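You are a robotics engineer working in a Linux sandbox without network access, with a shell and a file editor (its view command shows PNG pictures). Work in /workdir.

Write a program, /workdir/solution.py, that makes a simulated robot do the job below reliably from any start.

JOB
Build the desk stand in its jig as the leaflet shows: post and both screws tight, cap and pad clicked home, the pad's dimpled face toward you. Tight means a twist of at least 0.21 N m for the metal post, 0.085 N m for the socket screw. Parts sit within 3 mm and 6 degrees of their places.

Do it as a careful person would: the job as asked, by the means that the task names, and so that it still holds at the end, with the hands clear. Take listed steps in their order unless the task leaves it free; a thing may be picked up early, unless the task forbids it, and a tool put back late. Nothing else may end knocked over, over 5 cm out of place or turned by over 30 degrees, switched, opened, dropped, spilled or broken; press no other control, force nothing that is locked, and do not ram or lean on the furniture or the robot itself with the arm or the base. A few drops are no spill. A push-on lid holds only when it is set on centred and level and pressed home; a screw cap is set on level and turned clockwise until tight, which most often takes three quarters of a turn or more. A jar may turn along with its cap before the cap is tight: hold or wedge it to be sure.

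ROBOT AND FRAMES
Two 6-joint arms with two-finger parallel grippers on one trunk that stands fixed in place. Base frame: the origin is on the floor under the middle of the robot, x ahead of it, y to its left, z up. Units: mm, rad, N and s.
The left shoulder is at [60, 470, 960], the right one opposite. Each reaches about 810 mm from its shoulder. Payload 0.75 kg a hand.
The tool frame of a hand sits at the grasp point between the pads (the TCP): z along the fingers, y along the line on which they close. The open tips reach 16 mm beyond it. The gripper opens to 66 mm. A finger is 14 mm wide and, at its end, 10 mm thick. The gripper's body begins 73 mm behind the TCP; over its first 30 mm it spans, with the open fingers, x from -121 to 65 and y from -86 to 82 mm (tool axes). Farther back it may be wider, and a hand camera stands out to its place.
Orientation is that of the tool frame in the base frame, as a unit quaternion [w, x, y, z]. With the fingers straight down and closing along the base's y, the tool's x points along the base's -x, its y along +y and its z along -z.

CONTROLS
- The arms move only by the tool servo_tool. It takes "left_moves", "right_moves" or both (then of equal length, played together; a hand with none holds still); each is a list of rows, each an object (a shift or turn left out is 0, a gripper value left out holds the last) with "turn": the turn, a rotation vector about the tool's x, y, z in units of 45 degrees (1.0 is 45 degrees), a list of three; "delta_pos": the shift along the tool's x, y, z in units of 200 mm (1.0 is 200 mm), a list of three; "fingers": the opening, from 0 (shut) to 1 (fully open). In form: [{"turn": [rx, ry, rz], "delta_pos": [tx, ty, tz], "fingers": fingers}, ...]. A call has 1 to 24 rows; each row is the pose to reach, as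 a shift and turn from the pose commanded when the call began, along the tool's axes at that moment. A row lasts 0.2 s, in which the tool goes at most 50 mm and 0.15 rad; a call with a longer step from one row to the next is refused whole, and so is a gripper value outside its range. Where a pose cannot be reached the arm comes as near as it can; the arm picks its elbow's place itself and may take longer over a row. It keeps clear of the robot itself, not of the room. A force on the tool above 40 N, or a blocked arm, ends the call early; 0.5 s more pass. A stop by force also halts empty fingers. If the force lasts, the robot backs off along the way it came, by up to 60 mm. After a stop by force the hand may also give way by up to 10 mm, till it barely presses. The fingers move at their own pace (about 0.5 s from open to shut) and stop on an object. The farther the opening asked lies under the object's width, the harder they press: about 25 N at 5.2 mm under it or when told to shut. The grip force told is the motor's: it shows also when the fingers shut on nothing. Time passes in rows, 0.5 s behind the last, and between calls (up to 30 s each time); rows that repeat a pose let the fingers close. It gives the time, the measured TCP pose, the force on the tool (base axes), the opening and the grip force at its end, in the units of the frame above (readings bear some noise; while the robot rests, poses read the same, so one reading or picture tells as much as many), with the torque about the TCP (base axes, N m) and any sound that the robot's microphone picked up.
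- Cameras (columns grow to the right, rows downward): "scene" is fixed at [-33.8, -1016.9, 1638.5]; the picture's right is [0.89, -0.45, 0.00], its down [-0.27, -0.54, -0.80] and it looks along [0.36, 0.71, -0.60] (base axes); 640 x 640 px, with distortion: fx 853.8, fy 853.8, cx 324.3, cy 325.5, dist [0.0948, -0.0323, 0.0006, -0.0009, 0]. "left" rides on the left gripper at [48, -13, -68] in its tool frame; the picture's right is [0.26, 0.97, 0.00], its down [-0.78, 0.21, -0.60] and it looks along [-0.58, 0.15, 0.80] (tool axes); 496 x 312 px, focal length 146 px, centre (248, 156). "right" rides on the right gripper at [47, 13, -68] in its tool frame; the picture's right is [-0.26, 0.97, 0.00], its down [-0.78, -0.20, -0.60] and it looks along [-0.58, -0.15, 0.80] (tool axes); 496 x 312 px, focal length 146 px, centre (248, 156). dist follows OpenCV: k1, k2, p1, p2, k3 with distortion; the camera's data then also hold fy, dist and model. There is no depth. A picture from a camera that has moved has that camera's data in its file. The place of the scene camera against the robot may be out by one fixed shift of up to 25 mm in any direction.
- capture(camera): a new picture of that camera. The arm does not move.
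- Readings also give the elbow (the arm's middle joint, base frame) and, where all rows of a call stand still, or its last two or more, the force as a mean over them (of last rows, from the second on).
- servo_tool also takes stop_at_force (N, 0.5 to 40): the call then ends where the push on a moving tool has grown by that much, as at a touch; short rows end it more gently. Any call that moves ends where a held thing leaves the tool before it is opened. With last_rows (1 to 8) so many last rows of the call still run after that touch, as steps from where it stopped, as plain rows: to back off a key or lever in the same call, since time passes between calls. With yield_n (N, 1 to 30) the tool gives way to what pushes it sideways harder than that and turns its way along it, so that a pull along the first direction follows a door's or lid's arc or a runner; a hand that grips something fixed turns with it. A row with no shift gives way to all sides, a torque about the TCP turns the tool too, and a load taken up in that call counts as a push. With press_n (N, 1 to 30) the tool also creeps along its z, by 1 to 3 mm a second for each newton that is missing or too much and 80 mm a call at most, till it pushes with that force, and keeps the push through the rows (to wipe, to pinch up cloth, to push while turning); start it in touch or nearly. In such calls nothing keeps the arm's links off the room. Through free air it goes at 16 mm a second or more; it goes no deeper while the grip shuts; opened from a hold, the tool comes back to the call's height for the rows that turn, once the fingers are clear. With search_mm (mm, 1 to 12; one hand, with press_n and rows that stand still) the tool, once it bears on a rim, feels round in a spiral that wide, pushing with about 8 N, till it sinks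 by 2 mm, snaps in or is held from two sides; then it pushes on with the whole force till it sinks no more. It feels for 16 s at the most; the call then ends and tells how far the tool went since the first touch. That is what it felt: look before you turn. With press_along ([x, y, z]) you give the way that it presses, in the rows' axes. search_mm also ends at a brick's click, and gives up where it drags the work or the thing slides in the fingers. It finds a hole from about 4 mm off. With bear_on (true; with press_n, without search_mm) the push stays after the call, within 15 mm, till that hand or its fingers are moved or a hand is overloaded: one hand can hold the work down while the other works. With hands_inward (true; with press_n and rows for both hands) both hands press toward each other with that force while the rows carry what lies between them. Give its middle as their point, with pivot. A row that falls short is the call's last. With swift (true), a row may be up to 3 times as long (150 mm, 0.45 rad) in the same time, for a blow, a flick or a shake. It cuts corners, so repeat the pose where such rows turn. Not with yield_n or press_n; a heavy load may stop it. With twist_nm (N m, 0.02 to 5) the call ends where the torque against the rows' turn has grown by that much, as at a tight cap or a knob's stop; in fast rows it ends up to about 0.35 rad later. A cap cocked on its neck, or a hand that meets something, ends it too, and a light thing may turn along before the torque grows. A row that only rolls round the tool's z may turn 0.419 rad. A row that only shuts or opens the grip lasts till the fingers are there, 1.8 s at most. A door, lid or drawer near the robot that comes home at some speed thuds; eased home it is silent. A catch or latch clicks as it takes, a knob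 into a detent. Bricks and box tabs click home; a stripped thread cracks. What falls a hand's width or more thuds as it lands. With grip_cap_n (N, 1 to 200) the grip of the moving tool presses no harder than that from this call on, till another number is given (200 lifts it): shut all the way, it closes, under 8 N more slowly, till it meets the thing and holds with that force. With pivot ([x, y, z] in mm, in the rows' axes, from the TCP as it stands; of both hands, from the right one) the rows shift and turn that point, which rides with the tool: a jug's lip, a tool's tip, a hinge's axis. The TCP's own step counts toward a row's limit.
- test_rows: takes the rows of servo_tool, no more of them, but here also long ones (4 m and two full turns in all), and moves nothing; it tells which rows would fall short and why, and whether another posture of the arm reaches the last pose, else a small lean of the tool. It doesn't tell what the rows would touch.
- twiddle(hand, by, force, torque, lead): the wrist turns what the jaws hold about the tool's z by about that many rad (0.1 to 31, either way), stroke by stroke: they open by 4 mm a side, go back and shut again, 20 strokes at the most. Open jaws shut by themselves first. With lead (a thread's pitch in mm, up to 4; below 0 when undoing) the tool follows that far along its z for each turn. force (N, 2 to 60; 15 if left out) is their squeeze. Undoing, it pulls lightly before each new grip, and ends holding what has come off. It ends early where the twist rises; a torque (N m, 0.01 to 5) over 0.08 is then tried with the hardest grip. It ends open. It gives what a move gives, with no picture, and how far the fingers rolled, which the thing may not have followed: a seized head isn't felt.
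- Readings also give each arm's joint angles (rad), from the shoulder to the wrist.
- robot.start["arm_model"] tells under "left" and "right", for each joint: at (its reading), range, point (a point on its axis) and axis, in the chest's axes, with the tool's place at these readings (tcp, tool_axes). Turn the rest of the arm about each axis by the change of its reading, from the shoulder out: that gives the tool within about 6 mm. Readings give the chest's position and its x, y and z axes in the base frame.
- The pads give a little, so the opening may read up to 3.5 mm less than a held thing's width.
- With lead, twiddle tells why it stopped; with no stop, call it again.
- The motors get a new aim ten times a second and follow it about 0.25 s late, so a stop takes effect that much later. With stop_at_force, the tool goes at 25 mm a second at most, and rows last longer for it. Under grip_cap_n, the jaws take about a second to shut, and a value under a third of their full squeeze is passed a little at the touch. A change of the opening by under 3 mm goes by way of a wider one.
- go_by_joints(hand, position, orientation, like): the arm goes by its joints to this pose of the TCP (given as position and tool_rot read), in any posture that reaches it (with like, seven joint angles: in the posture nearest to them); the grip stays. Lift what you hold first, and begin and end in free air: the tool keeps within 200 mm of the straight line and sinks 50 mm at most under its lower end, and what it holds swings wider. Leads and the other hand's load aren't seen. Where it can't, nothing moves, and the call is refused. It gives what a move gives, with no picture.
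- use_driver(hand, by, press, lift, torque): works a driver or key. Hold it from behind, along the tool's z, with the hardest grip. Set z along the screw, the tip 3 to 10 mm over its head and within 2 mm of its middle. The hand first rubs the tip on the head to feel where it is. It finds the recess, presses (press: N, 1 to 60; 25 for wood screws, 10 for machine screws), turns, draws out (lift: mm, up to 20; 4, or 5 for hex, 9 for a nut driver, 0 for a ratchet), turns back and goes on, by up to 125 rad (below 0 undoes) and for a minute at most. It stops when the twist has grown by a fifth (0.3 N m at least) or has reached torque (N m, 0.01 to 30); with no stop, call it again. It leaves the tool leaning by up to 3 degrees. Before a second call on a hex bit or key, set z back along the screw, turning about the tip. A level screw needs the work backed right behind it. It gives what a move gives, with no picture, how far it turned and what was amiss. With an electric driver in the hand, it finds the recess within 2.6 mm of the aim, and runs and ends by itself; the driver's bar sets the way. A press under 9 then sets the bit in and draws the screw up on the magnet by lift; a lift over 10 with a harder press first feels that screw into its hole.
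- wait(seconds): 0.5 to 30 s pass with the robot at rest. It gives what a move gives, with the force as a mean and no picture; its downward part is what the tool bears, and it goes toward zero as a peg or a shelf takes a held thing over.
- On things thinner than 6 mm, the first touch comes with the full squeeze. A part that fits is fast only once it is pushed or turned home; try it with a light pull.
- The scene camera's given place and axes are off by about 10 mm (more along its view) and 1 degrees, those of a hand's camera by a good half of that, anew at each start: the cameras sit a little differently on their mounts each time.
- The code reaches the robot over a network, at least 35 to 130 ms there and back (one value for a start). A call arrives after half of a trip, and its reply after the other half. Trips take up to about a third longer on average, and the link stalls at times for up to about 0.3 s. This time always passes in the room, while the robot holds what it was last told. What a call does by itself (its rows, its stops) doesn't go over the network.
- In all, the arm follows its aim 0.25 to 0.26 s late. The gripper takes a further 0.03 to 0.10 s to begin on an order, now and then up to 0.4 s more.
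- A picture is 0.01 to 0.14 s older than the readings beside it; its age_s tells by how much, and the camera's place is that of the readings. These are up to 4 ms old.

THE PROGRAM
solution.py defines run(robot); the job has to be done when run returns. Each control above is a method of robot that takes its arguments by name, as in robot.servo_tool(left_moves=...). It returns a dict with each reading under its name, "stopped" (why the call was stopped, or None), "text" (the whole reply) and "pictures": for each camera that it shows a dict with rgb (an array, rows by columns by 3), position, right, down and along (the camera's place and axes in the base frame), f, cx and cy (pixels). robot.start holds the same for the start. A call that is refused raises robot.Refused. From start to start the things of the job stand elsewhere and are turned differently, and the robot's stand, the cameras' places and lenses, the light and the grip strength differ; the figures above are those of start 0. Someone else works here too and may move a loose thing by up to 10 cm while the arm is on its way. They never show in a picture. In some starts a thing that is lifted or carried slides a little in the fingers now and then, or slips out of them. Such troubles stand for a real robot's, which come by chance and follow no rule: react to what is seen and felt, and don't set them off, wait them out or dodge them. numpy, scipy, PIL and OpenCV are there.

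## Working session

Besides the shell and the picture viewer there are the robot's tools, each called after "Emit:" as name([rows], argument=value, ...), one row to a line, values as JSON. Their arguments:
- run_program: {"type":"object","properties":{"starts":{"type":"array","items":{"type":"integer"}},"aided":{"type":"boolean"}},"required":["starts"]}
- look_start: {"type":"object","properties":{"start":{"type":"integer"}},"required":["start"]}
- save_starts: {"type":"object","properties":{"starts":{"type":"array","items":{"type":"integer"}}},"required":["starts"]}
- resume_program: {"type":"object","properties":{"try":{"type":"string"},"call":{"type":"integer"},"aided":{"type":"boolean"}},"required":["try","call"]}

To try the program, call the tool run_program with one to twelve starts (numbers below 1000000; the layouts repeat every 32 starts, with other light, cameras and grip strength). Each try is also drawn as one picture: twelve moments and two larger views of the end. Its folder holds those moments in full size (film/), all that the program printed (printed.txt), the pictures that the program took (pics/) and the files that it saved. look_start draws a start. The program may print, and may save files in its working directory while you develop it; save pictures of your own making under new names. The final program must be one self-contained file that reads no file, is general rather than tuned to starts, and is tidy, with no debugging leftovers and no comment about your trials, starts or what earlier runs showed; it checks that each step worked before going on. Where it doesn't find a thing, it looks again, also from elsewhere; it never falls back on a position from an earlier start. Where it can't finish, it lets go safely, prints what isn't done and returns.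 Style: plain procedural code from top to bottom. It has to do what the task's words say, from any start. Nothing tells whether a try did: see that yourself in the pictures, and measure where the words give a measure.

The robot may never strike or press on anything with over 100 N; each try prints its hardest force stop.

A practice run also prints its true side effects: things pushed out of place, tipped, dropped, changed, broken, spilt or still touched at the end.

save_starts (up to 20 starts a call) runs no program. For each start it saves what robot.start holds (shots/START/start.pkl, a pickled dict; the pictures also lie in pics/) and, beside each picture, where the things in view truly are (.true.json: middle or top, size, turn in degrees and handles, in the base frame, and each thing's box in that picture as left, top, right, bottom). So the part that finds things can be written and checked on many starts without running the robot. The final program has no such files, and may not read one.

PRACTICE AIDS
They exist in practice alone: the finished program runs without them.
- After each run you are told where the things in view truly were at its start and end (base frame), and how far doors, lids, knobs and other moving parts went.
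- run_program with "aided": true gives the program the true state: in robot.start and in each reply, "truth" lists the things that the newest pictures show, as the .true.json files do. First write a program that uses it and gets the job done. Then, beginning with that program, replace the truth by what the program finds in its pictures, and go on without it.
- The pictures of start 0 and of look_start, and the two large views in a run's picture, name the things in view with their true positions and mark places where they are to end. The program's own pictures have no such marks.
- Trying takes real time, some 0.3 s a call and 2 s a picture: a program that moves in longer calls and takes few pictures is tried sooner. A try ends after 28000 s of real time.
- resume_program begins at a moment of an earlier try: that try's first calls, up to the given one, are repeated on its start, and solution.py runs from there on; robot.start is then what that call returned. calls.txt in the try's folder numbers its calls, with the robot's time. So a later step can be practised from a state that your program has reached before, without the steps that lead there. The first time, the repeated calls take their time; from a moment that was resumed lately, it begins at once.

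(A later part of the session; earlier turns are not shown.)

```bash
cd /workdir; sed -n 381,710p src/p6_handling.py; cat src/p7_job.py
```

```text
        return at(*(hover * down / down[2] + shift)) @ over_seat(name, close)

    slack = .7 if kind_of(name) in STURDY else .55
    for tries in (2, 3, 3, 3):
        settle(hand, goal(), spot, .8 * slack, 1.2, tries, state['play'])
        watch_load(hand, .1)
        state['play'] = state['errors'][hand][6:12].copy()
        if is_at(hand, goal(), spot, slack, 1.3):
            break


def wiggle(hand, sway, roll):
    """Sways the wrist round in loops and rolls it to and fro while the hand bears down. Gives how far it sank."""
    tip = apply(pose_of(hand), PINCH)
    aim = at_ease(hand) * (1 - LEAN) + joints_for(hand, state['command'][hand]) * LEAN
    bend = np.linalg.pinv(joint_effects(hand, tip)[:2, 3:5], .2)
    steer(hand, [aim + np.clip(min(k, 19 - k) / 4, 0, 1) * np.r_[0, 0, 0, sway * bend @ [np.cos(k), np.sin(k)], roll * np.sin(.65 * k)]
                 for k in range(21)])
    return tip[2] - apply(pose_of(hand), PINCH)[2]


def work_down(name, hand, floor, enough, firm):
    """Bears the part down toward a floor over its seat. Where it catches, a firm hand wiggles it. Gives whether it got low enough."""
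    held_up = 0
    for share in (0, .6, 1) if firm else (0,):
        if share:
            held_up -= wiggle(hand, 7 * share, 3.5 * DEG * share * (kind_of(name) not in ROUND))
        held_up = bear_down(hand, FIRM if firm or name in SCREWS else LIGHT, above_seat(name)[2] - floor, held_up)
        if above_seat(name)[2] < enough:
            break
    if above_seat(name)[2] > enough - .7:
        if firm or name in SCREWS:
            may_have_shifted()
        look_at_load(hand, .3 if name in SCREWS else 1)
    return above_seat(name)[2] < enough


def enter(name, hand, pecks):
    """Pecks round the seat until the part goes in. A screw first touches the top of its washer, to learn its own height."""
    base, _, _, close = SEATS[name]
    inside = 1.5 if name == 'foot' else close - 3
    sight = seat_of(name)[:3, 3] - locate_camera(hand)[0][:3, 3]
    axes = rot_z(np.arctan2(sight[1], sight[0]))[:, :2]
    if name in SCREWS:
        line_up(name, hand, axes @ (0, 5))
        bear_down(hand, FIRM, 12)
        pin(name, np.eye(4), base, at(z=SHAPES['cup'][0][4]), spread(FREE, .2, FREE, FREE))
    for shift in pecks:
        line_up(name, hand, STRIDES.get(kind_of(name), 1.3) * axes @ shift)
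        if work_down(name, hand, inside - .8, inside, kind_of(name) in STURDY):
            return True
        if name != 'foot':
            inside = max(inside, min(above_seat(name)[2], close + .5) - 2.6)
    return False


def rest_height(name):
    """How far over its seat a part comes to lie: a tower bears it up where the collar droops."""
    return max(0, apply(pose_of('jig'), FORKS[name])[2] - seat_of(name)[2, 3]) if name in FORKS else 0


def lower(name, hand):
    """Takes the entered part down to its seat. Where it lands beside its fork, it is lifted and set down again."""
    rest = rest_height(name)
    while above_seat(name)[2] > rest + 13:
        before = above_seat(name)[2]
        glide(hand, over_seat(name, max(before - 14, rest + 9)))
        if before - above_seat(name)[2] < 1.5:
            break
    for nudge in (0, .8, -.8, 0) if name in FORKS else ():
        if work_down(name, hand, rest - 3, rest + 2, True):
            return True
        jig = pose_of('jig')
        fork = apply(invert(seat_of(name)) @ jig, FORKS[name])[0]
        aside = apply(invert(jig) @ pose_of(name), np.array([fork, 0, 0]))[1]
        glide(hand, at(*jig[:3, 1] * (nudge - .5 * aside)) @ over_seat(name, rest + 10))
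    return work_down(name, hand, rest - 3, rest + 2 + (name == 'dome'), True) or name not in ('post', *FORKS) and above_seat(name)[2] < 8


def feed(hand):
    """Works an entered screw down onto its thread."""
    held_up = bear_down(hand, FIRM, 8)
    bear_down(hand, FIRM, 4, held_up - wiggle(hand, 3.5, 0))


def clicks_due(*names):
    """How many of the parts that click, among the built and the named, have not been heard to hold."""
    return len(set(CLICKED) & {*state['built'], *names}) - state['sounds'].count('snap') + state['sounds'].count('pop')


def press_home(name, hand):
    """Presses harder and harder until the part clicks. Gives whether it did, or is down all the same."""
    held_up, snaps = 0, state['sounds'].count('snap')
    if above_seat(name)[2] > 9:
        glide(hand, over_seat(name, 6))
    while clicks_due(name) > 0 and state['sounds'].count('snap') == snaps and held_up < 26 / STIFFNESS:
        held_up += 3.5 - sink(hand, 3.5)
    if held_up > 20:
        sink(hand, 12 - held_up)
    return state['sounds'].count('snap') > snaps or clicks_due(name) <= 0 or above_seat(name)[2] < 3


def insert(name, way):
    """Takes the held part onto its seat. A washer is only started on its pin, since it would flip if it were pushed."""
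    hand = way['hand']
    for pecks in PECKS * 2 if name == 'pad' else PECKS[:2] if name in FORKS else PECKS:
        bring(name, way)
        if kind_of(name) in ('nylon', 'cup'):
            line_up(name, hand, 0)
            return bear_down(hand, LIGHT, above_seat(name)[2] - SEATS[name][3] + (2.3 if kind_of(name) == 'nylon' else 4.5))
        if enter(name, hand, pecks):
            if name in SCREWS:
                return feed(hand)
            if (press_home if name in CLICKED else lower)(name, hand):
                return
    raise RuntimeError('the ' + name + ' did not go home')


def shows_seated(name, view, last, least):
    """Whether a view shows a part, left at a pose, on its seat."""
    seat, kind = seat_of(name), kind_of(name)
    base = 'jig' if name in FORKS else SEATS[name][0]
    pose = invert(pose_of(base)) @ seat @ at(z=rest_height(name), yaw=yaw_of(invert(seat) @ last))
    put(name, base, pose, spread(1.8, .6, 3, 0) if kind == 'cup' else spread(.6, 1.2, 1.5, 0 if kind in ROUND else 4 if name == 'foot' else 2))
    may_have_shifted()
    support, lie = track_all(view, name), to_twist(invert(seat_of(name)) @ pose_of(name))
    if name in CLICKED and clicks_due(name) <= 0:
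        return True
    if name == 'foot' and (np.hypot(*lie[3:5]) > 2.2 * DEG or abs(lie[5]) > 4 * DEG) or not has_its_tone(view, name):
        return False
    return support > least and np.hypot(*lie[:2]) < (5 if kind == 'cup' else 2.5)


def is_seated(name, hand, last, least=.3):
    """Looks whether a part that has left the hand lies on its seat, if need be from elsewhere too."""
    return shows_seated(name, snapshot(hand), last, least) or any(
        shows_seated(name, view, last, least + .05) for view in peek(np.r_[seat_of(name)[:2, 3], top_of(name, seat_of(name))], .6))


def tamp(name, way):
    """Rubs with the fingertips, astride the pin, on a washer that may hang on top of it, so that it drops."""
    hand, tips = way['hand'], PINCH + [0, 0, 6.5]
    top = seat_of(name) @ at(z=SEATS[name][3], yaw=way['turn']) @ frame(way['grip'][:3, :3]) @ frame(p=-tips)
    move(hand, raised(top, 13), pace=10, gap=16)
    down = joint_effects(hand, apply(pose_of(hand), tips))[:3, 1]
    settle(hand, at(*7 * down / down[2]) @ top, tips, .8, 1.2, 3)
    held_up = bear_down(hand, LIGHT, 12)
    for sway in (4, 7):
        if miss_of(hand, top, tips)[2] < 4:
            held_up -= wiggle(hand, sway, 0)
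            held_up = bear_down(hand, LIGHT, 5 - miss_of(hand, top, tips)[2], held_up)
    open_and_rise(hand, way['width'])


def let_go(name, way):
    """Opens the hand and looks at the part. Gives whether it lies on its seat."""
    hand, last = way['hand'], pose_of(name)
    hand_over(name, None)
    open_and_rise(hand, way['width'])
    if kind_of(name) == 'nylon' and not shows_seated(name, snapshot(hand), last, .3):
        tamp(name, way)
    return is_seated(name, hand, last)


def centre(name, point, slack):
    """Shifts a part that has a point beside its place, by shutting the fingers round that place."""
    for _ in range(3):
        off = (apply(resting(name), point) - apply(seat_of(name), point)) * [1, 1, 0]
        size = np.linalg.norm(off)
        if size < slack:
            break
        grips, widths, _ = grips_on(name)
        closing = (resting(name) @ grips)[..., :3, 1]
        unfit = 12 * (1 - (closing @ off / size) ** 2) + FREE * (np.array(widths) > 30)[:, None]
        way = cheapest(name, [best_way(name, efforts(name, resting(name)) + unfit)])
        approach(name, way)
        shift = at(*-off * min(1, 5 / size))
        grasp(name, dict(way, grip=invert(resting(name)) @ shift @ resting(name) @ way['grip']))
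        open_and_rise(way['hand'], way['width'])
        is_seated(name, way['hand'], resting(name) @ at(yaw=min(1, 5 / size) * wrap(yaw_of(seat_of(name)) - yaw_of(pose_of(name)))))


def bed(name, base, place):
    """Tells the filter that a part lies flat on its base."""
    pin(name, np.eye(4), base, place @ at(yaw=yaw_of(invert(pose_of(base)) @ pose_of(name))), spread(FREE, .35, .5, FREE))


def secure():
    """Presses the cap or the pad again where one was heard to pop off."""
    for name in CLICKED * 2:
        if name in state['built'] and clicks_due() > 0:
            way = cheapest(name, [best_way(name, efforts(name, resting(name)))])
            may_have_shifted()
            approach(name, way)
            grasp(name, way)
            press_home(name, way['hand'])
            open_and_rise(way['hand'], way['width'])


# ---------------------------------------------------------------- tightening

PITCH, ROLL_END = 1.25, 2.35
AXLE = np.array([0, 0, 16.5])
# What a threaded part bears on and how far over that it ends, how high the fingertips may hold it, its width there,
# how far it surely turns freely, the torque beyond friction that shows it tight, and how many grips must find that.
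THREADS = {'post': ('foot', 37, (100, 80, 68), 32, 22, .26, 1),
           'screw1': ('cup1', -6.6, (7.2,), 9.6, 37, .06, 4),
           'screw2': ('cup2', -6.6, (7.2,), 9.6, 37, .06, 4)}


def twist_on(hand):
    return -pose_of(hand)[:3, 2] @ state['reply'][hand + '_moment']


def roll_of(hand):
    return SIDE[hand] * state['joints'][hand][5]


def roll_to(hand, aim, roll, pace):
    start = SIDE[hand] * aim[5]
    angles = np.linspace(start, roll, 2 + int(abs(roll - start) / pace))
    steer(hand, [aim + (SIDE[hand] * angle - aim[5]) * ROLL for angle in angles])


def wind_up(hand, torque, faceted):
    """Turns on in small steps. Gives whether the wrist came to bear the torque: steadily, or at the corners of a faceted head.

    Fingers that slip round such a head work it toward their edge, so the turn also ends where the hand is drawn aside.
    """
    step, least, most = (8 * DEG, 8, 17) if faceted else (4.5 * DEG, 4, 7)
    aim, start, borne = at_ease(hand), pose_of(hand), [0] * 3
    for count in range(1, most + 1):
        steer(hand, [aim + SIDE[hand] * count * step * ROLL])
        borne.append(twist_on(hand))
        enough = np.mean(sorted(borne)[-2:] if faceted else borne[-4:]) >= torque
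        if enough and count >= least or faceted and np.linalg.norm(miss_of(hand, start, AXLE)) > 3:
            break
    relax(hand)
    return enough


def turning_pose(name, hand, height):
    """The tool over a threaded part, its roll wound back, tilted only as far as its reach asks.

    The fingers close across the jig and so centre the part; the collar, which turns along a little, is set back by as much.
    """
    jig, part = pose_of('jig'), pose_of(name)
    point = apply(part, (pose_of(THREADS[name][0])[2, 3] + height - part[2, 3]) * UP)
    point -= jig[:3, 1] * np.clip(apply(invert(jig), point)[1] - (name == 'screw1'), -2.2, 2.2)
    out = point - SHOULDER[hand]
    heading = np.arctan2(out[1], out[0])
    grip = at(yaw=(heading - yaw_of(jig) + 2.8) % np.pi - 2.8) @ frame(p=-AXLE) @ at(-things[name]['ahead'])
    poses = [frame(rot_z(heading) @ rot_y(-tilt) @ DOWN, point) @ grip for tilt in np.arange(0, 20, .5) * DEG]
    return next((T for T in poses if stretch(hand, T) < REACH - 3), within_reach(hand, poses[-1]))


def stroke(name, hand):
    """Turns the gripped part on: freely while it surely runs free, then bit by bit. Gives whether it bore the torque."""
    free_turn, torque = THREADS[name][4:6]
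    part, start = things[name], roll_of(hand)
    turned, idle = part['turned'], part['idle']
    if name in SCREWS and turned > free_turn - .3:
        return wind_up(hand, np.median(idle) + torque, True)
    while roll_of(hand) < ROLL_END - .1:
        bearing = at_ease(hand) + (friction(state['joints'][hand])[1] + .1 * DEG * (turned < 5)) * LEAN
        aim = min(max(start + free_turn - turned, roll_of(hand) + (.3 if name in SCREWS else .8)), ROLL_END)
        part['turned'] = turned + aim - start
        roll_to(hand, bearing, aim, .15 if turned < 2 else .3)
        if part['turned'] < free_turn - 1:
            idle.append(twist_on(hand))
        if name in SCREWS:
            return False
        if twist_on(hand) > np.median(idle) + .6 * torque:
            break
    felt = roll_of(hand) < ROLL_END - .1 or twist_on(hand) > np.median(idle) + .6 * torque or turned > free_turn
    return felt and wind_up(hand, np.median(idle) + torque, False)


def tighten(name):
    """Turns a part in, stroke by stroke. A hand that a stroke draws aside had it off its axis, and aims better next time."""
    base, end, heights, width, free_turn, _, proofs = THREADS[name]
    part = things[name] = {'turned': 0, 'tight': 0, 'ahead': 1.5, 'idle': [.03] * 3, **things[name]}
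    hand = min(HANDS, key=lambda hand: np.linalg.norm(pose_of(name)[:3, 3] - SHOULDER[hand]) - 15 * SIDE[hand] * (name in SCREWS))
    height = next((height for height in heights if stretch(hand, turning_pose(name, hand, height)) < 578), heights[-1])
    top = top_of(name, pose_of(name)) - pose_of(base)[2, 3]

    def to_go():
        return max(pose_of(name)[2, 3] - pose_of(base)[2, 3] - end, 0)

    def hold():
        return turning_pose(name, hand, height + .5 * to_go())

    park(OTHER[hand])
    travel(hand, turning_pose(name, hand, top + 25), gap=width + 14)
    look(hand, name)
    move(hand, turning_pose(name, hand, top + 6), pace=10)
    look(hand, name)
    move(hand, *[turning_pose(name, hand, level) for level in np.linspace(top + 3, height + 3, 4)], pace=10, gap=width + 10)
    for count in range(30):
        if gap_of(hand) < width + 8:
            set_gap(hand, width + 10)
        if count % 3 == 0 or part['turned'] > free_turn - 7 or not is_at(hand, hold(), AXLE, 1.2, 2):
            if part['turned'] < free_turn + 3:
                may_have_shifted()
            look(hand, name)
        settle(hand, hold(), AXLE, .8, .9, 4)
        set_gap(hand, 0)
        if not -3.5 < gap_of(hand) - width < 2:
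            raise RuntimeError('the fingers missed the ' + name)
        start, turned, gripped = roll_of(hand), part['turned'], pose_of(hand)
        part['tight'] += stroke(name, hand)
        roll = roll_of(hand) - start
        off_axis = (apply(invert(gripped) @ pose_of(hand), AXLE)[:2] @ [1, 1j] * (1 - np.exp(-1j * roll))).real / 4
        part.update(turned=turned + roll, ahead=np.clip(part['ahead'] - .7 * off_axis, -.5, 3.5),
                    pose=raised(part['pose'], -min(.92 * roll * PITCH / (2 * np.pi), to_go())))
        loosen(name, spread(.1, .3, .3, 0) * (turned < free_turn))
        set_gap(hand, width + (6.5 if name == 'screw2' else 10))
        roll_to(hand, at_ease(hand), start, .4)
        if part['tight'] >= proofs:
            break
    move(hand, *[turning_pose(name, hand, level) for level in np.linspace(height + 8, top + 25, 4)], pace=12)
    if part['tight'] < proofs:
        raise RuntimeError('the ' + name + ' did not come tight')
    for built, on, place in [('collar', 'post', SEATS['collar'][1])] * (name == 'screw1') + [(name, base, at(z=end))]:
        loosen(built, spread(0, 1, 2, 0))
        bed(built, on, place)
    look(hand, name)
# ---------------------------------------------------------------- the job

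def is_over_seat(name, pose):
    return SEATS[name][0] in ('jig', *state['built']) and np.hypot(*(pose - seat_of(name))[:2, 3]) < 12


def is_where_left(name):
    """Looks for a lost part where it last was: hung on its pin, level or cocked, or else where it stood or was taken up."""
    last, dropped = state['lost'][name], state['dropped'] == name
    state['dropped'] = None
    if is_over_seat(name, last):
        seat, close = seat_of(name), SEATS[name][3]
        level = [raised(seat, height) for height in np.arange(close, 0, -6)]
        cocked = [raised(seat, close - 4) @ at(yaw=yaw) @ frame(rot_y(33 * DEG)) for yaw in ANY_WAY[::3]]
        return seen_close(name, level + cocked * (kind_of(name) == 'weight'), 3.5)
    if dropped and np.hypot(*(last - state['origin']['spot'])[:2, 3]) > 30:
        return False
    return seen_close(name, lies_like(name, state['origin']['spot'] if dropped else last))


def find_again(name):
    """Looks for a part where it was, then round there, then over the whole bench."""
    if name in state['lost'] and is_where_left(name):
        return
    x, y, _ = middle = middle_of(name, state['lost'].get(name, at(450, -80, TABLE)))
    hand = min(HANDS, key=lambda hand: np.linalg.norm(middle - SHOULDER[hand]))
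    out = np.arctan2(y - SHOULDER[hand][1], x - SHOULDER[hand][0])
    ring = [(x - 90 * np.cos(a), y - 90 * np.sin(a), a / DEG, 10) for a in out + np.array([-90, -45, 0, 45, 90]) * DEG]
    near = (max(x - 140, BENCH[0]), x + 140, y - 140, y + 140)
    whole = [(hand, [(x + 25, y - 30, heading + 25, tilt) for x, y, heading, tilt in STATIONS[hand]]) for hand in HANDS]
    views = []
    for box, rounds, heights in ((near, [(hand, ring)], (895, 935, 975, 1015)), (BENCH, whole, (935, 975, 1015))):
        for hand, stations in rounds:
            views += tour(hand, stations, heights)
        poses = likely_poses(name, views, plan_views(views, box, 1.8), box, True) if views else []
        take_reply(state['reply'])
        if any(seen_close(name, lies_like(name, pose)) for _, pose in poses[:3 if box is near else 8]):
            return
    raise RuntimeError('the ' + name + ' is not to be seen')


def take(name, aside=False):
    """Gets a part into a hand that can fit it, by way of a free spot where that is needed, or only sets it aside."""
    for attempt in range(7):
        if name in SCREWS and name in things:
            lose(name, False)
        if name not in things:
            find_again(name)
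        make_room(name)
        way = plan_carry(name, attempt > 2, aside)
        if not approach(name, way):
            lose(name, False)
            continue
        pick(name, way)
        if way['spot'] is not None:
            set_down(name, way)
        if way['spot'] is None or aside:
            return way
    raise RuntimeError('the ' + name + ' could not be taken')


def slid_home(name):
    """Looks whether a part that left the fingers over its seat has found the way down by itself."""
    if name in things or name not in state['lost'] or not is_over_seat(name, state['lost'][name]):
        return False
    if not is_seated(name, state['origin']['hand'], state['lost'][name], .42):
        del things[name]
    return name in things


def fit(name):
    if name not in state['built'] and not slid_home(name):
        if name == 'arm':
            centre('collar', SEATS['arm'][1][:3, 3], 2.5)
        way = take(name)
        insert(name, way)
        if not let_go(name, way):
            lose(name, True)
            raise RuntimeError('the ' + name + ' is not on its seat')
    state['built'] += [name] * (name not in state['built'])
    state['dropped'] = None
    if kind_of(name) == 'cup':
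        centre(name, np.zeros(3), 1)
        bed(name, *SEATS[name][:2])
    if name in THREADS:
        tighten(name)


def back_off():
    """Puts a held part back where it was, and lifts the hands clear."""
    for hand in HANDS:
        if held_by(hand):
            set_down(held_by(hand), state['origin'], 80)
        elif arm_room(hand, [pose_of(hand)], gap_of(hand))[0] < 15:
            open_and_rise(hand, gap_of(hand) - 8)


def persist(step, *arguments):
    """Does a step, and starts it anew after a trouble."""
    for attempt in range(6):
        try:
            if attempt:
                back_off()
            return step(*arguments)
        except (RuntimeError, state['robot'].Refused) as trouble:
            print('Trouble:', trouble)
    raise RuntimeError('gave up')


def clear_jig():
    """Sets aside the screws that stand where the foot or the arm is to go."""
    for name in SCREWS:
        x, y, _ = apply(invert(pose_of('jig')), (pose_of(name) if name in things else state['lost'].get(name, at()))[:3, 3])
        if np.hypot(x, y) < 68 or (0 < x < 125 and abs(y) < 45):
            take(name, aside=True)


def build(names):
    for name in names:
        persist(fit, name)
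        persist(secure)
        state['done'].append(name)


def withdraw():
    back_off()
    for hand in HANDS:
        park(hand)


def run(robot):
    begin(robot)
    for hand in HANDS:
        seat_camera(view_from(hand, robot.start['pictures'][hand]))
    try:
        persist(survey)
        persist(clear_jig)
        build(SEATS)
        if clicks_due() > 0:
            print('Not done: the cap or the pad has not clicked')
    except RuntimeError:
        print('Not done:', ', '.join(name for name in SEATS if name not in state['done']))
    try:
        persist(withdraw)
    except RuntimeError:
        print('Not done: the hands are not back at the sides')
```

```bash
cd /workdir; cat src/p2_filter.py src/p3_sight.py
```

```text
# ---------------------------------------------------------------- what is known, and how well

NAMES = ('jig', 'tray', 'board', 'rack', 'foot', 'weight1', 'weight2', 'dome', 'post', 'sleeve', 'collar', 'cap',
         'nylon1', 'nylon2', 'arm', 'cup1', 'cup2', 'screw1', 'screw2', 'holder', 'pad')
# The errors of an arm: joint offsets, play in the joints, sag (joint, link that loads it), the camera's seat.
SAG = ((1, 0), (1, 1), (1, 2), (2, 1), (2, 2), (3, 2), (4, 2), (3, 3), (4, 3), (5, 3))
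PLAY, DRIFT = .17 * DEG, .1 * DEG
ARM_SPREAD = np.r_[np.array([1.2, 1.2, 1.2, 2, 2, 2]) * DEG, [PLAY] * 6,
                   np.array([.6, .7, .4, .6, .5, 1.2, 1.2, .4, .4, .4]) * DEG, spread(5, 6.5, .5, .5)]
ARM_SIZE = len(ARM_SPREAD)
SLOT = {hand: i * ARM_SIZE + np.arange(ARM_SIZE) for i, hand in enumerate(HANDS)}
SLOT.update({name: 2 * ARM_SIZE + 6 * i + np.arange(6) for i, name in enumerate(NAMES)})
SIZE = 2 * ARM_SIZE + 6 * len(NAMES)

READING = spread(.07, .07, .05, .05)

state = {}
things = {}


def begin(robot):
    things.clear()
    state.clear()
    state.update(robot=robot, random=np.random.default_rng(0), built=[], done=[], command=dict.fromkeys(HANDS), mount={},
                 sounds='', lost={}, dropped=None, dragged=False, trim={hand: np.zeros(3) for hand in HANDS},
                 errors={hand: np.zeros(ARM_SIZE) for hand in HANDS}, joints={hand: np.zeros(6) for hand in HANDS},
                 cov=np.diag(np.r_[ARM_SPREAD, ARM_SPREAD, np.zeros(6 * len(NAMES))] ** 2))
    take_reply(robot.start)
    for hand in HANDS:
        tool = camera_reading(robot.start['pictures'][hand]) @ invert(MOUNT[hand])
        state['mount'][hand] = frame(p=-apply(invert(tool), np.array(robot.start[hand + '_position']))) @ MOUNT[hand]


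def camera_reading(picture):
    axes = np.array([picture['right'], picture['down'], picture['along']]).T
    return frame(Rotation.from_matrix(axes).as_matrix(), picture['position'])


def joints_at(hand, T, rough, deviation):
    """Joint angles that agree best with a pose reading and with rough angles."""
    q = rough
    for _ in range(2):
        F, axes, points, _ = chain(hand, q)
        J = np.c_[np.cross(axes, T[:3, 3] - points), axes].T / READING[:, None]
        miss = np.r_[T[:3, 3] - F[:3, 3], Rotation.from_matrix(T[:3, :3] @ F[:3, :3].T).as_rotvec()] / READING
        q = q + np.linalg.solve(J.T @ J + np.eye(6) / deviation ** 2, J.T @ miss + (rough - q) / deviation ** 2)
    return q


def take_reply(reply):
    state['reply'] = reply
    for hand in HANDS:
        T = frame(Rotation.from_quat(np.roll(reply[hand + '_tool_rot'], -1)).as_matrix(), reply[hand + '_position'])
        set_joints(hand, joints_at(hand, T, np.delete(reply[hand + '_joint angles'], 2), .04 * DEG))
    return reply


def gap_of(hand):
    return state['reply'][hand + '_finger_gap']


def set_joints(hand, q):
    """Notes new joint readings. The play of each joint that moved is unknown again, and its offset drifts."""
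    moved = abs(q - state['joints'][hand])
    kept = np.exp(-.25 * (moved / PLAY) ** 2)
    offsets, slots, cov = SLOT[hand][:6], SLOT[hand][6:12], state['cov']
    cov[offsets, offsets] += DRIFT ** 2 * np.minimum(moved + moved.mean(), 1)
    cov[slots] *= kept[:, None]
    cov[:, slots] *= kept
    cov[slots, slots] += PLAY ** 2 * (1 - kept ** 2)
    state['errors'][hand][6:12] *= kept
    state['joints'][hand] = q


def error_basis(hand, q):
    _, axes, _, links = chain(hand, q)
    moments = axes @ np.cross(UP, links).T
    basis = np.c_[np.eye(6), np.eye(6), np.zeros((6, len(SAG)))]
    for k, (joint, link) in enumerate(SAG):
        basis[joint, 12 + k] = moments[joint, link]
    return basis


def locate(name):
    """The true pose of a hand, a thing or the room (None), and how it hangs on the filter's state."""
    J = np.zeros((6, SIZE))
    if name is None:
        return np.eye(4), J
    if name in HANDS:
        q = state['joints'][name]
        basis = error_basis(name, q)
        T, axes, points, _ = chain(name, q + basis @ state['errors'][name][:-6])
        J[:, SLOT[name][:-6]] = np.c_[np.cross(points, axes), axes].T @ basis
        return T, J
    T, J = locate(things[name]['on'])
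    T = T @ things[name]['pose']
    J[:, SLOT[name]] = adjoint(T)
    return T, J


def pose_of(name):
    return pose_of(things[name]['on']) @ things[name]['pose'] if name in things else locate(name)[0]


def camera_seat(hand):
    d = state['errors'][hand][-6:]
    return frame(from_twist(d)[:3, :3] @ MOUNT[hand][:3, :3], MOUNT[hand][:3, 3] + d[:3])


def locate_camera(hand):
    T, J = locate(hand)
    seat = camera_seat(hand)
    J[:, SLOT[hand][-6:]] = adjoint(T @ frame(p=seat[:3, 3]))
    return T @ seat, J


def correct(J, information, twist):
    """Kalman step for a measured twist that hangs on the state by J."""
    PJ = state['cov'] @ J.T
    gain = PJ @ np.linalg.solve(np.eye(6) + information @ J @ PJ, information)
    change, cov = gain @ twist, state['cov'] - gain @ PJ.T
    state['cov'] = (cov + cov.T) / 2
    for hand in HANDS:
        state['errors'][hand] += change[SLOT[hand]]
    for name, thing in things.items():
        thing['pose'] = thing['pose'] @ from_twist(change[SLOT[name]])


def loosen(name, deviations, axes=np.eye(4)):
    """Adds doubt to a thing's pose, given in axes that are placed in the thing's own frame."""
    A = adjoint(axes)
    state['cov'][np.ix_(SLOT[name], SLOT[name])] += A @ np.diag(deviations ** 2) @ A.T


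def shift_doubt(name, pose, side, turn, height=.1):
    """The covariance of a loose thing that may have shifted and turned on the ground."""
    A = adjoint(frame(pose[:3, :3].T, BALL[kind_of(name)][0]))
    return A @ np.diag(spread(side, height, height, turn * (is_lying(pose) or kind_of(name) not in ROUND)) ** 2) @ A.T


def loosen_on_ground(name, side, turn, height=.1):
    state['cov'][np.ix_(SLOT[name], SLOT[name])] += shift_doubt(name, pose_of(name), side, turn, height)


def put(name, on, pose, deviations):
    """Starts a thing afresh at a pose on another one."""
    things[name] = {'on': on, 'pose': pose}
    state['cov'][SLOT[name]] = 0
    state['cov'][:, SLOT[name]] = 0
    loosen(name, deviations)


def put_loose(name, pose, height=.1):
    put(name, None, pose, np.zeros(6))
    loosen_on_ground(name, 3, 6, height)


def hand_over(name, on):
    """From now on the thing rides on another one, or on a hand, or on the room."""
    (T, J), (base, base_J) = locate(name), locate(on)
    A = np.eye(SIZE)
    A[SLOT[name]] = adjoint(invert(T)) @ (J - base_J)
    state['cov'] = A @ state['cov'] @ A.T
    things[name] = {'on': on, 'pose': invert(base) @ T}


def pin(name, spot, base, place, deviations):
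    """Tells the filter that a spot of a thing lies at a place of its base, within the deviations."""
    (T, J), (B, base_J) = locate(name), locate(base)
    T, B = T @ spot, B @ place
    correct(adjoint(invert(B)) @ (J - base_J), np.diag(deviations ** -2.), -to_twist(invert(B) @ T))


# ---------------------------------------------------------------- seeing

ANY_WAY = np.arange(0, 360, 7.5) * DEG
RINGS = {'nylon': (8.8, 2, True), 'dome': (23, 24, False)}


def project(view, points):
    """Pixels of points given in the camera's frame."""
    return view['f'] * points[..., :2] / np.maximum(points[..., 2:], 1) + view['centre']


def sample(image, pixels, way=cv2.INTER_LINEAR):
    pixels = pixels.astype(np.float32)
    return cv2.remap(image, pixels[..., 0], pixels[..., 1], way, borderMode=cv2.BORDER_REPLICATE)


def finger_points(points, side, gap):
    return (points + [0, gap / 2, 0]) * [1, side, 1]


def view_from(hand, picture):
    """A picture made ready for matching: its gradients, its thin edges and the pixels free of the fingers."""
    view = {'hand': hand, 'rgb': picture['rgb'], 'gap': gap_of(hand), 'f': picture['f'],
            'centre': np.array([picture['cx'], picture['cy']]) - .5,
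            'joints': joints_at(hand, camera_reading(picture) @ invert(state['mount'][hand]), state['joints'][hand], .07 * DEG)}
    smooth = cv2.GaussianBlur(255 * (picture['rgb'].astype(np.float32) / 255) ** .8, (0, 0), .7)
    gx, gy = cv2.Sobel(smooth, -1, 1, 0) / 8, cv2.Sobel(smooth, -1, 0, 1) / 8
    view['gradient'] = [(100 * g).astype(np.int16) for g in (gx, gy)]
    double = np.dstack([(gx * gx - gy * gy).mean(2), 2 * (gx * gy).mean(2)])
    strength, angle = np.hypot(double[..., 0], double[..., 1]) ** .5, np.arctan2(double[..., 1], double[..., 0]) / 2
    grid, step = np.dstack(np.mgrid[:angle.shape[0], :angle.shape[1]][::-1]), np.dstack([np.cos(angle), np.sin(angle)])
    ridge = (strength > 2) & (strength >= sample(strength, grid + step)) & (strength >= sample(strength, grid - step))
    covered = np.zeros(angle.shape, np.uint8)
    for side in (-1, 1):
        for half in (FINGER_BLADE, FINGER_ROOT):
            hull = project(view, apply(invert(camera_seat(hand)), finger_points(half, side, view['gap'])))
            cv2.fillConvexPoly(covered, cv2.convexHull(hull.round().astype(np.int32)), 1)
    view['free'] = cv2.dilate(covered, np.ones((5, 5))) == 0
    view['edges'] = (double * (view['free'] * ridge / (strength * (strength + 8) + 1e-6))[..., None]).astype(np.float32)
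    return view


def snapshot(hand):
    view = view_from(hand, state['robot'].capture(camera=hand)['pictures'][hand])
    set_joints(hand, view['joints'])
    return view


def finger_outline(view, seat):
    """Pixels along the clear edges of the open fingers, their outward normals, and which are the long ones."""
    pixels, normals, long = [], [], []
    for side in (-1, 1):
        near = side == SIDE[view['hand']]
        for k, edge in enumerate(FINGER_EDGES):
            if near and k == 3:
                continue
            a, b, inner = apply(invert(seat), finger_points(edge, side, view['gap']))
            share = (.25 if near else .6) if k == 4 else 1
            line = project(view, a + np.outer(np.linspace(0, share, 16 if k else 4), b - a))
            normal = (line[-1] - line[0])[::-1] * [-1, 1] / np.linalg.norm(line[-1] - line[0])
            pixels.append(line)
            normals += [normal * np.sign(normal @ (line[0] - project(view, inner)))] * len(line)
            long += [k < 3] * len(line)
    return np.vstack(pixels), np.array(normals), np.array(long)


def seat_camera(view):
    """Finds how the camera sits on its hand from the outline of the fingers."""
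    hand = view['hand']
    grey = cv2.GaussianBlur(view['rgb'].astype(np.float32).mean(2), (0, 0), .6)
    flat = cv2.GaussianBlur(np.clip(grey, 30, 90), (0, 0), 2)
    place = frame(p=MOUNT[hand][:3, 3])

    def outline(d):
        return finger_outline(view, place @ from_twist(d) @ invert(place) @ MOUNT[hand])

    def contrast(d):
        pixels, normals, long = outline(d)
        return (sample(flat, (pixels + 4 * normals)[None, long]) - sample(flat, (pixels - 4 * normals)[None, long])).mean()

    d = np.zeros(6)
    for step, n in ((4, 3), (2, 1), (1, 1)):
        d = max((d + np.r_[shift * step, 0, 0, 0] for shift in np.mgrid[-n:n + 1, -n:n + 1, -n:n + 1].reshape(3, -1).T), key=contrast)
    prior = np.diag(ARM_SPREAD[-6:] ** -2.)
    for reach in (7, 5, 4, 3, 3, 2, 2):
        pixels, normals, _ = outline(d)
        steps = np.arange(-reach - 1, reach + 1.01, .25)
        profile = sample(grey, pixels[:, None] + steps[:, None] * normals[:, None])
        rise, steps = profile[:, 4:] - profile[:, :-4], steps[2:-2]
        merit = rise * (sample(grey, pixels[:, None] + (steps[:, None] - 3) * normals[:, None]) < 80)
        best = merit.argmax(1)
        peak = np.maximum(rise - rise[np.arange(len(best)), best, None] / 2, 0) * (abs(steps - steps[best, None]) < 2.1)
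        offset = (peak * steps).sum(1) / (peak.sum(1) + 1e-9)
        inside = ((pixels > 5) & (pixels < np.array(grey.shape[::-1]) - 6)).all(1)
        weight = inside * (merit.max(1) > 12) / (1 + (3 * offset / reach) ** 2) ** 2
        H = np.array([((outline(d + 1e-4 * e)[0] - pixels) * normals).sum(1) / 1e-4 for e in np.eye(6)]).T
        information = H.T @ (H * weight[:, None])
        d = d + np.linalg.solve(information + prior, H.T @ (weight * offset) - prior @ d)
    state['errors'][hand][-6:] = d
    state['cov'][np.ix_(SLOT[hand][-6:], SLOT[hand][-6:])] = (
        np.linalg.inv(information + prior) + np.diag(spread(.3, .4, .1, .1) ** 2))


def visible_edges(view, camera, name, pose, margin=2.):
    """The edge points of a thing that the view shows: points, their directions and their weights."""
    solids, (middle, radius) = SHAPES[kind_of(name)], BALL[kind_of(name)]
    seen = invert(camera) @ pose
    eye = invert(seen)[:3, 3]
    distance = np.linalg.norm(eye - middle)
    step = max(1.2, distance / 75, radius / 40)
    points, ways = edge_points(solids, eye, step)
    ahead = apply(seen, points)
    pixels = project(view, ahead)
    keep = (ahead[:, 2] > 20) & ((pixels > 4) & (pixels < np.array(view['free'].shape[::-1]) - 5)).all(1)
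    keep[keep] = view['free'][tuple(pixels[keep].round().astype(int).T[::-1])]
    keep[keep] = ~hidden(solids, points[keep], eye, -.15)
    for other in things:
        if other != name and keep.any():
            into = invert(pose_of(other)) @ pose
            other_middle, other_radius = BALL[kind_of(other)]
            way = apply(invert(into), other_middle) - eye
            along = np.clip(way @ (middle - eye) / distance ** 2, 0, 1)
            if np.linalg.norm(way - along * (middle - eye)) < other_radius + radius:
                grow = margin if {things[other]['on'], things.get(name, {}).get('on')} & set(HANDS) else -.15
                keep[keep] = ~hidden(SHAPES[kind_of(other)], apply(into, points[keep]), apply(into, eye), grow)
    points, ways = points[keep], ways[keep]
    length = np.linalg.norm(project(view, apply(seen, points + step * ways)) - pixels[keep], axis=1)
    return points, ways, np.minimum(length / 1.8, 1)


def edge_layout(view, seen, points, ways):
    """Pixels and normals of edge points, and how the pixels move with a twist of the thing."""
    ahead = apply(seen, points)
    pixels = project(view, ahead)
    lens = np.zeros((len(points), 2, 3))
    lens[:, 0, 0] = lens[:, 1, 1] = 1
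    lens[:, :, 2] = -ahead[:, :2] / ahead[:, 2:]
    lens = (lens * view['f'] / ahead[:, 2, None, None]) @ seen[:3, :3]
    along = np.einsum('nij,nj->ni', lens, ways)
    normals = along[:, ::-1] * [-1, 1] / (np.linalg.norm(along, axis=1, keepdims=True) + 1e-9)
    return pixels, normals, np.concatenate([lens, np.cross(points[:, None], lens)], axis=2)


def doubled(normals):
    return np.stack([normals[..., 0] ** 2 - normals[..., 1] ** 2, 2 * normals[..., 0] * normals[..., 1]], axis=-1)


def widened(edges, blur):
    edges = cv2.GaussianBlur(edges, (0, 0), blur) * (2.5 * blur)
    return edges / np.maximum(1, np.hypot(edges[..., :1], edges[..., 1:]))


def edge_offsets(view, pixels, normals, width):
    """How far along its normal the nearest fitting edge lies from each pixel, and how clear it is."""
    steps = np.arange(-np.ceil(5 * width + 2), np.ceil(5 * width + 2) + 1) / 2
    gx, gy = (sample(g, pixels[:, None] + steps[:, None] * normals[:, None], cv2.INTER_CUBIC) / 100 for g in view['gradient'])
    nx, ny = normals[:, 0, None, None], normals[:, 1, None, None]
    along, across = np.sqrt(((gx * nx + gy * ny) ** 2).mean(2)), np.sqrt(((gy * nx - gx * ny) ** 2).mean(2))
    middle = along[:, 1:-1]
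    peak = (middle > along[:, :-2]) & (middle >= along[:, 2:]) & (across[:, 1:-1] < .6 * middle) & (middle > 2)
    merit = peak * middle / (middle + 20) * np.exp(-.5 * (steps[1:-1] / (width + .4)) ** 2)
    best, rows = merit.argmax(1), np.arange(len(pixels))
    a, b, c = (along[rows, best + k] for k in range(3))
    return steps[best + 1] + .25 * (a - c) / np.minimum(a - 2 * b + c, -1e-6), peak[rows, best] * b / (b + 8)


def search(view, seen, edges, cov):
    """The twist, within the doubt, that lays the edge points best on the picture's edges."""
    random = state['random']
    points, ways, weights = (e[::len(edges[0]) // 130 + 1] for e in edges)
    pixels, normals, motion = edge_layout(view, seen, points, ways)
    values, vectors = np.linalg.eigh(cov)
    root = vectors * np.sqrt(np.maximum(values, 0))
    effect = np.einsum('ni,nij->nj', normals, motion) @ root * np.sqrt(weights / weights.sum())[:, None]
    _, sizes, basis = np.linalg.svd(effect, full_matrices=False)
    root, sizes = (root @ basis.T)[:, sizes > .5], sizes[sizes > .5]
    if not len(sizes):
        return np.zeros(6)
    count = int(np.clip(30 * np.prod(np.maximum(sizes, 1)), 200, 3000))
    trials = random.normal(0, 1.3, (count, len(sizes)))
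    blur = np.clip(sizes[0] / 4, 1.2, 4)
    for _ in range(4):
        moved = pixels + (motion.reshape(-1, 6) @ root @ trials.T).T.reshape(len(trials), -1, 2)
        fit = (sample(widened(view['edges'], blur), moved) * doubled(normals)).sum(2) @ weights / weights.sum()
        best = trials[np.argsort(.004 * (trials ** 2).sum(1) - fit)[:24]]
        trials = np.vstack([best] + [best + random.normal(0, 1, best.shape) * np.minimum(.7 * blur / sizes, .6) for _ in range(14)])
        blur = max(.9, .65 * blur)
    return root @ best[0]


def contrast_of(view, seen, name):
    """How much a thing's silhouette differs in colour from the ring round it."""
    mask = np.zeros(view['free'].shape, np.uint8)
    for solid in SHAPES[kind_of(name)]:
        cv2.fillConvexPoly(mask, cv2.convexHull(project(view, apply(seen, outline_of([solid]))).round().astype(np.int32)), 1)
    near, far = (cv2.dilate(mask, np.ones((size, size))) > 0 for size in (5, 11))
    inside, ring = view['rgb'][(mask > 0) & view['free']], view['rgb'][far & ~near & view['free']]
    if min(len(inside), len(ring)) < 8:
        return 0.
    usual = np.median(ring, axis=0)
    inside, ring = (np.clip(5 * abs(colours - usual).max(1) / (usual.max() + 40), 0, 1).mean() for colours in (inside, ring))
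    return inside - ring


def match(view, camera, name, pose, cov):
    """Fits a thing's edges to a view. Gives the twist to the fit, its information, its support and its size."""
    edges = visible_edges(view, camera, name, pose)
    if edges[2].sum() < 8:
        return None
    twist = search(view, invert(camera) @ pose, edges, cov)
    points, ways, weights = visible_edges(view, camera, name, pose @ from_twist(twist))
    if weights.sum() < 8:
        return None
    for width in (1.1, .9, .7, .6, .6):
        pixels, normals, motion = edge_layout(view, invert(camera) @ pose @ from_twist(twist), points, ways)
        offsets, clear = edge_offsets(view, pixels, normals, width)
        H = np.einsum('ni,nij->nj', normals, motion)
        weight = weights * clear / (1 + (offsets / (1.3 * width)) ** 2) ** 2
        information, pull = H.T @ (H * weight[:, None]), H.T @ (weight * (offsets + H @ twist))
        twist = cov @ np.linalg.solve(np.eye(6) + 4 * information @ cov, 4 * pull)
    support = (weights * clear * np.exp(-.5 * (offsets / .8) ** 2)).sum() / weights.sum()
    if name in SCREWS and pose[2, 3] < TABLE + 20:
        support += .5 * contrast_of(view, invert(camera) @ pose @ from_twist(twist), name) - .15
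    measured = twist + np.linalg.solve(information + np.diag(spread(100, 100, 200, 200) ** -2.), pull - information @ twist)
    return {'twist': measured, 'fit': twist, 'information': information, 'support': support, 'size': weights.sum()}


def track(view, name, least=.25):
    """Refines a thing's pose, and the arm's errors, by a view. Gives the match, None where it isn't in view."""
    (camera, camera_J), (pose, J) = locate_camera(view['hand']), locate(name)
    middle, radius = BALL[kind_of(name)]
    way = apply(invert(pose), camera[:3, 3]) - middle
    distance = np.linalg.norm(way)
    if distance > 25 * radius or distance > 450 + radius or apply(invert(camera) @ pose, middle)[2] < -radius:
        return None
    J = adjoint(invert(pose)) @ (J - camera_J)
    # What the edge models themselves are good for: little doubt across the line of sight, more along it.
    slack = np.diag(spread(.15 + distance / 600, .15 + distance / 600, 30 / radius, 20 / radius) ** 2)
    slack[:3, :3] += np.outer(way, way) * ((.006 + .3 / (radius + 8)) * (3 if things[name]['on'] in HANDS else 1)) ** 2
    slack = adjoint(frame(p=middle)) @ slack @ adjoint(frame(p=middle)).T
    found = match(view, camera, name, pose, J @ state['cov'] @ J.T + slack)
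    if found and found['support'] > least:
        correct(J, np.linalg.solve(np.eye(6) + found['information'] @ slack, found['information']), found['twist'])
    return found


def support_of(view, name, least=.25):
    found = track(view, name, least) if name in things else None
    return found['support'] if found else 0.


def greys_at(view, name, points):
    """How light a view is at points of a thing; not a number where the fingers or the thing itself hide them."""
    seen = invert(locate_camera(view['hand'])[0]) @ pose_of(name)
    pixels = project(view, apply(seen, points))[None]
    shown = sample(np.pad(view['free'][1:-1, 1:-1], 1).astype(np.float32), pixels)[0] > .9
    shown &= ~hidden(SHAPES[kind_of(name)], points + .5 * UP, invert(seen)[:3, 3], 0)
    return np.where(shown, sample(view['rgb'], pixels)[0].mean(1), np.nan)


def find_tab(view):
    """Turns the foot to where a view shows its tab, dark between lighter flanks."""
    turns = np.arange(-180, 180, 1.) * DEG
    marks = np.array([(x, y, 3.5) for x in (-3, 3, -9.5, 9.5) for y in (-49, -53)])
    greys = greys_at(view, 'foot', np.vstack([apply(at(yaw=turn), marks) for turn in turns])).reshape(len(turns), -1)
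    tab, flank = greys[:, :4].max(1), greys[:, 4:].min(1)
    contrast = np.convolve(np.nan_to_num((flank - tab) / (flank + tab + 20)), np.ones(5) / 5, 'same')
    if contrast.max() > .2 and abs(turns[contrast.argmax()]) > 2.5 * DEG:
        things['foot']['pose'] = things['foot']['pose'] @ at(yaw=turns[contrast.argmax()])
        loosen('foot', spread(0, 0, 0, 1.5))


def has_its_tone(view, name):
    """Whether a ring on a part that could be mistaken for what lies under it shows as light or as dark as it should."""
    if kind_of(name) not in RINGS:
        return True
    radius, height, light = RINGS[kind_of(name)]
    greys = greys_at(view, name, np.array([apply(at(yaw=turn), np.array([radius, 0, height])) for turn in ANY_WAY]))
    right = (greys[np.isfinite(greys)] > .45 * np.percentile(view['rgb'].mean(2)[view['free']], 90)) == light
    return right.sum() > .7 * len(right)


def track_all(view, name):
    """Tracks the fixtures, what is built and one more thing. Gives how well that one shows."""
    for other in (*FIXTURES, *state['built']):
        if other != name:
            support_of(view, other)
    support = support_of(view, name)
    if name == 'foot' and support > .25:
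        find_tab(view)
    return support


def look(hand, name):
    return track_all(snapshot(hand), name)
```

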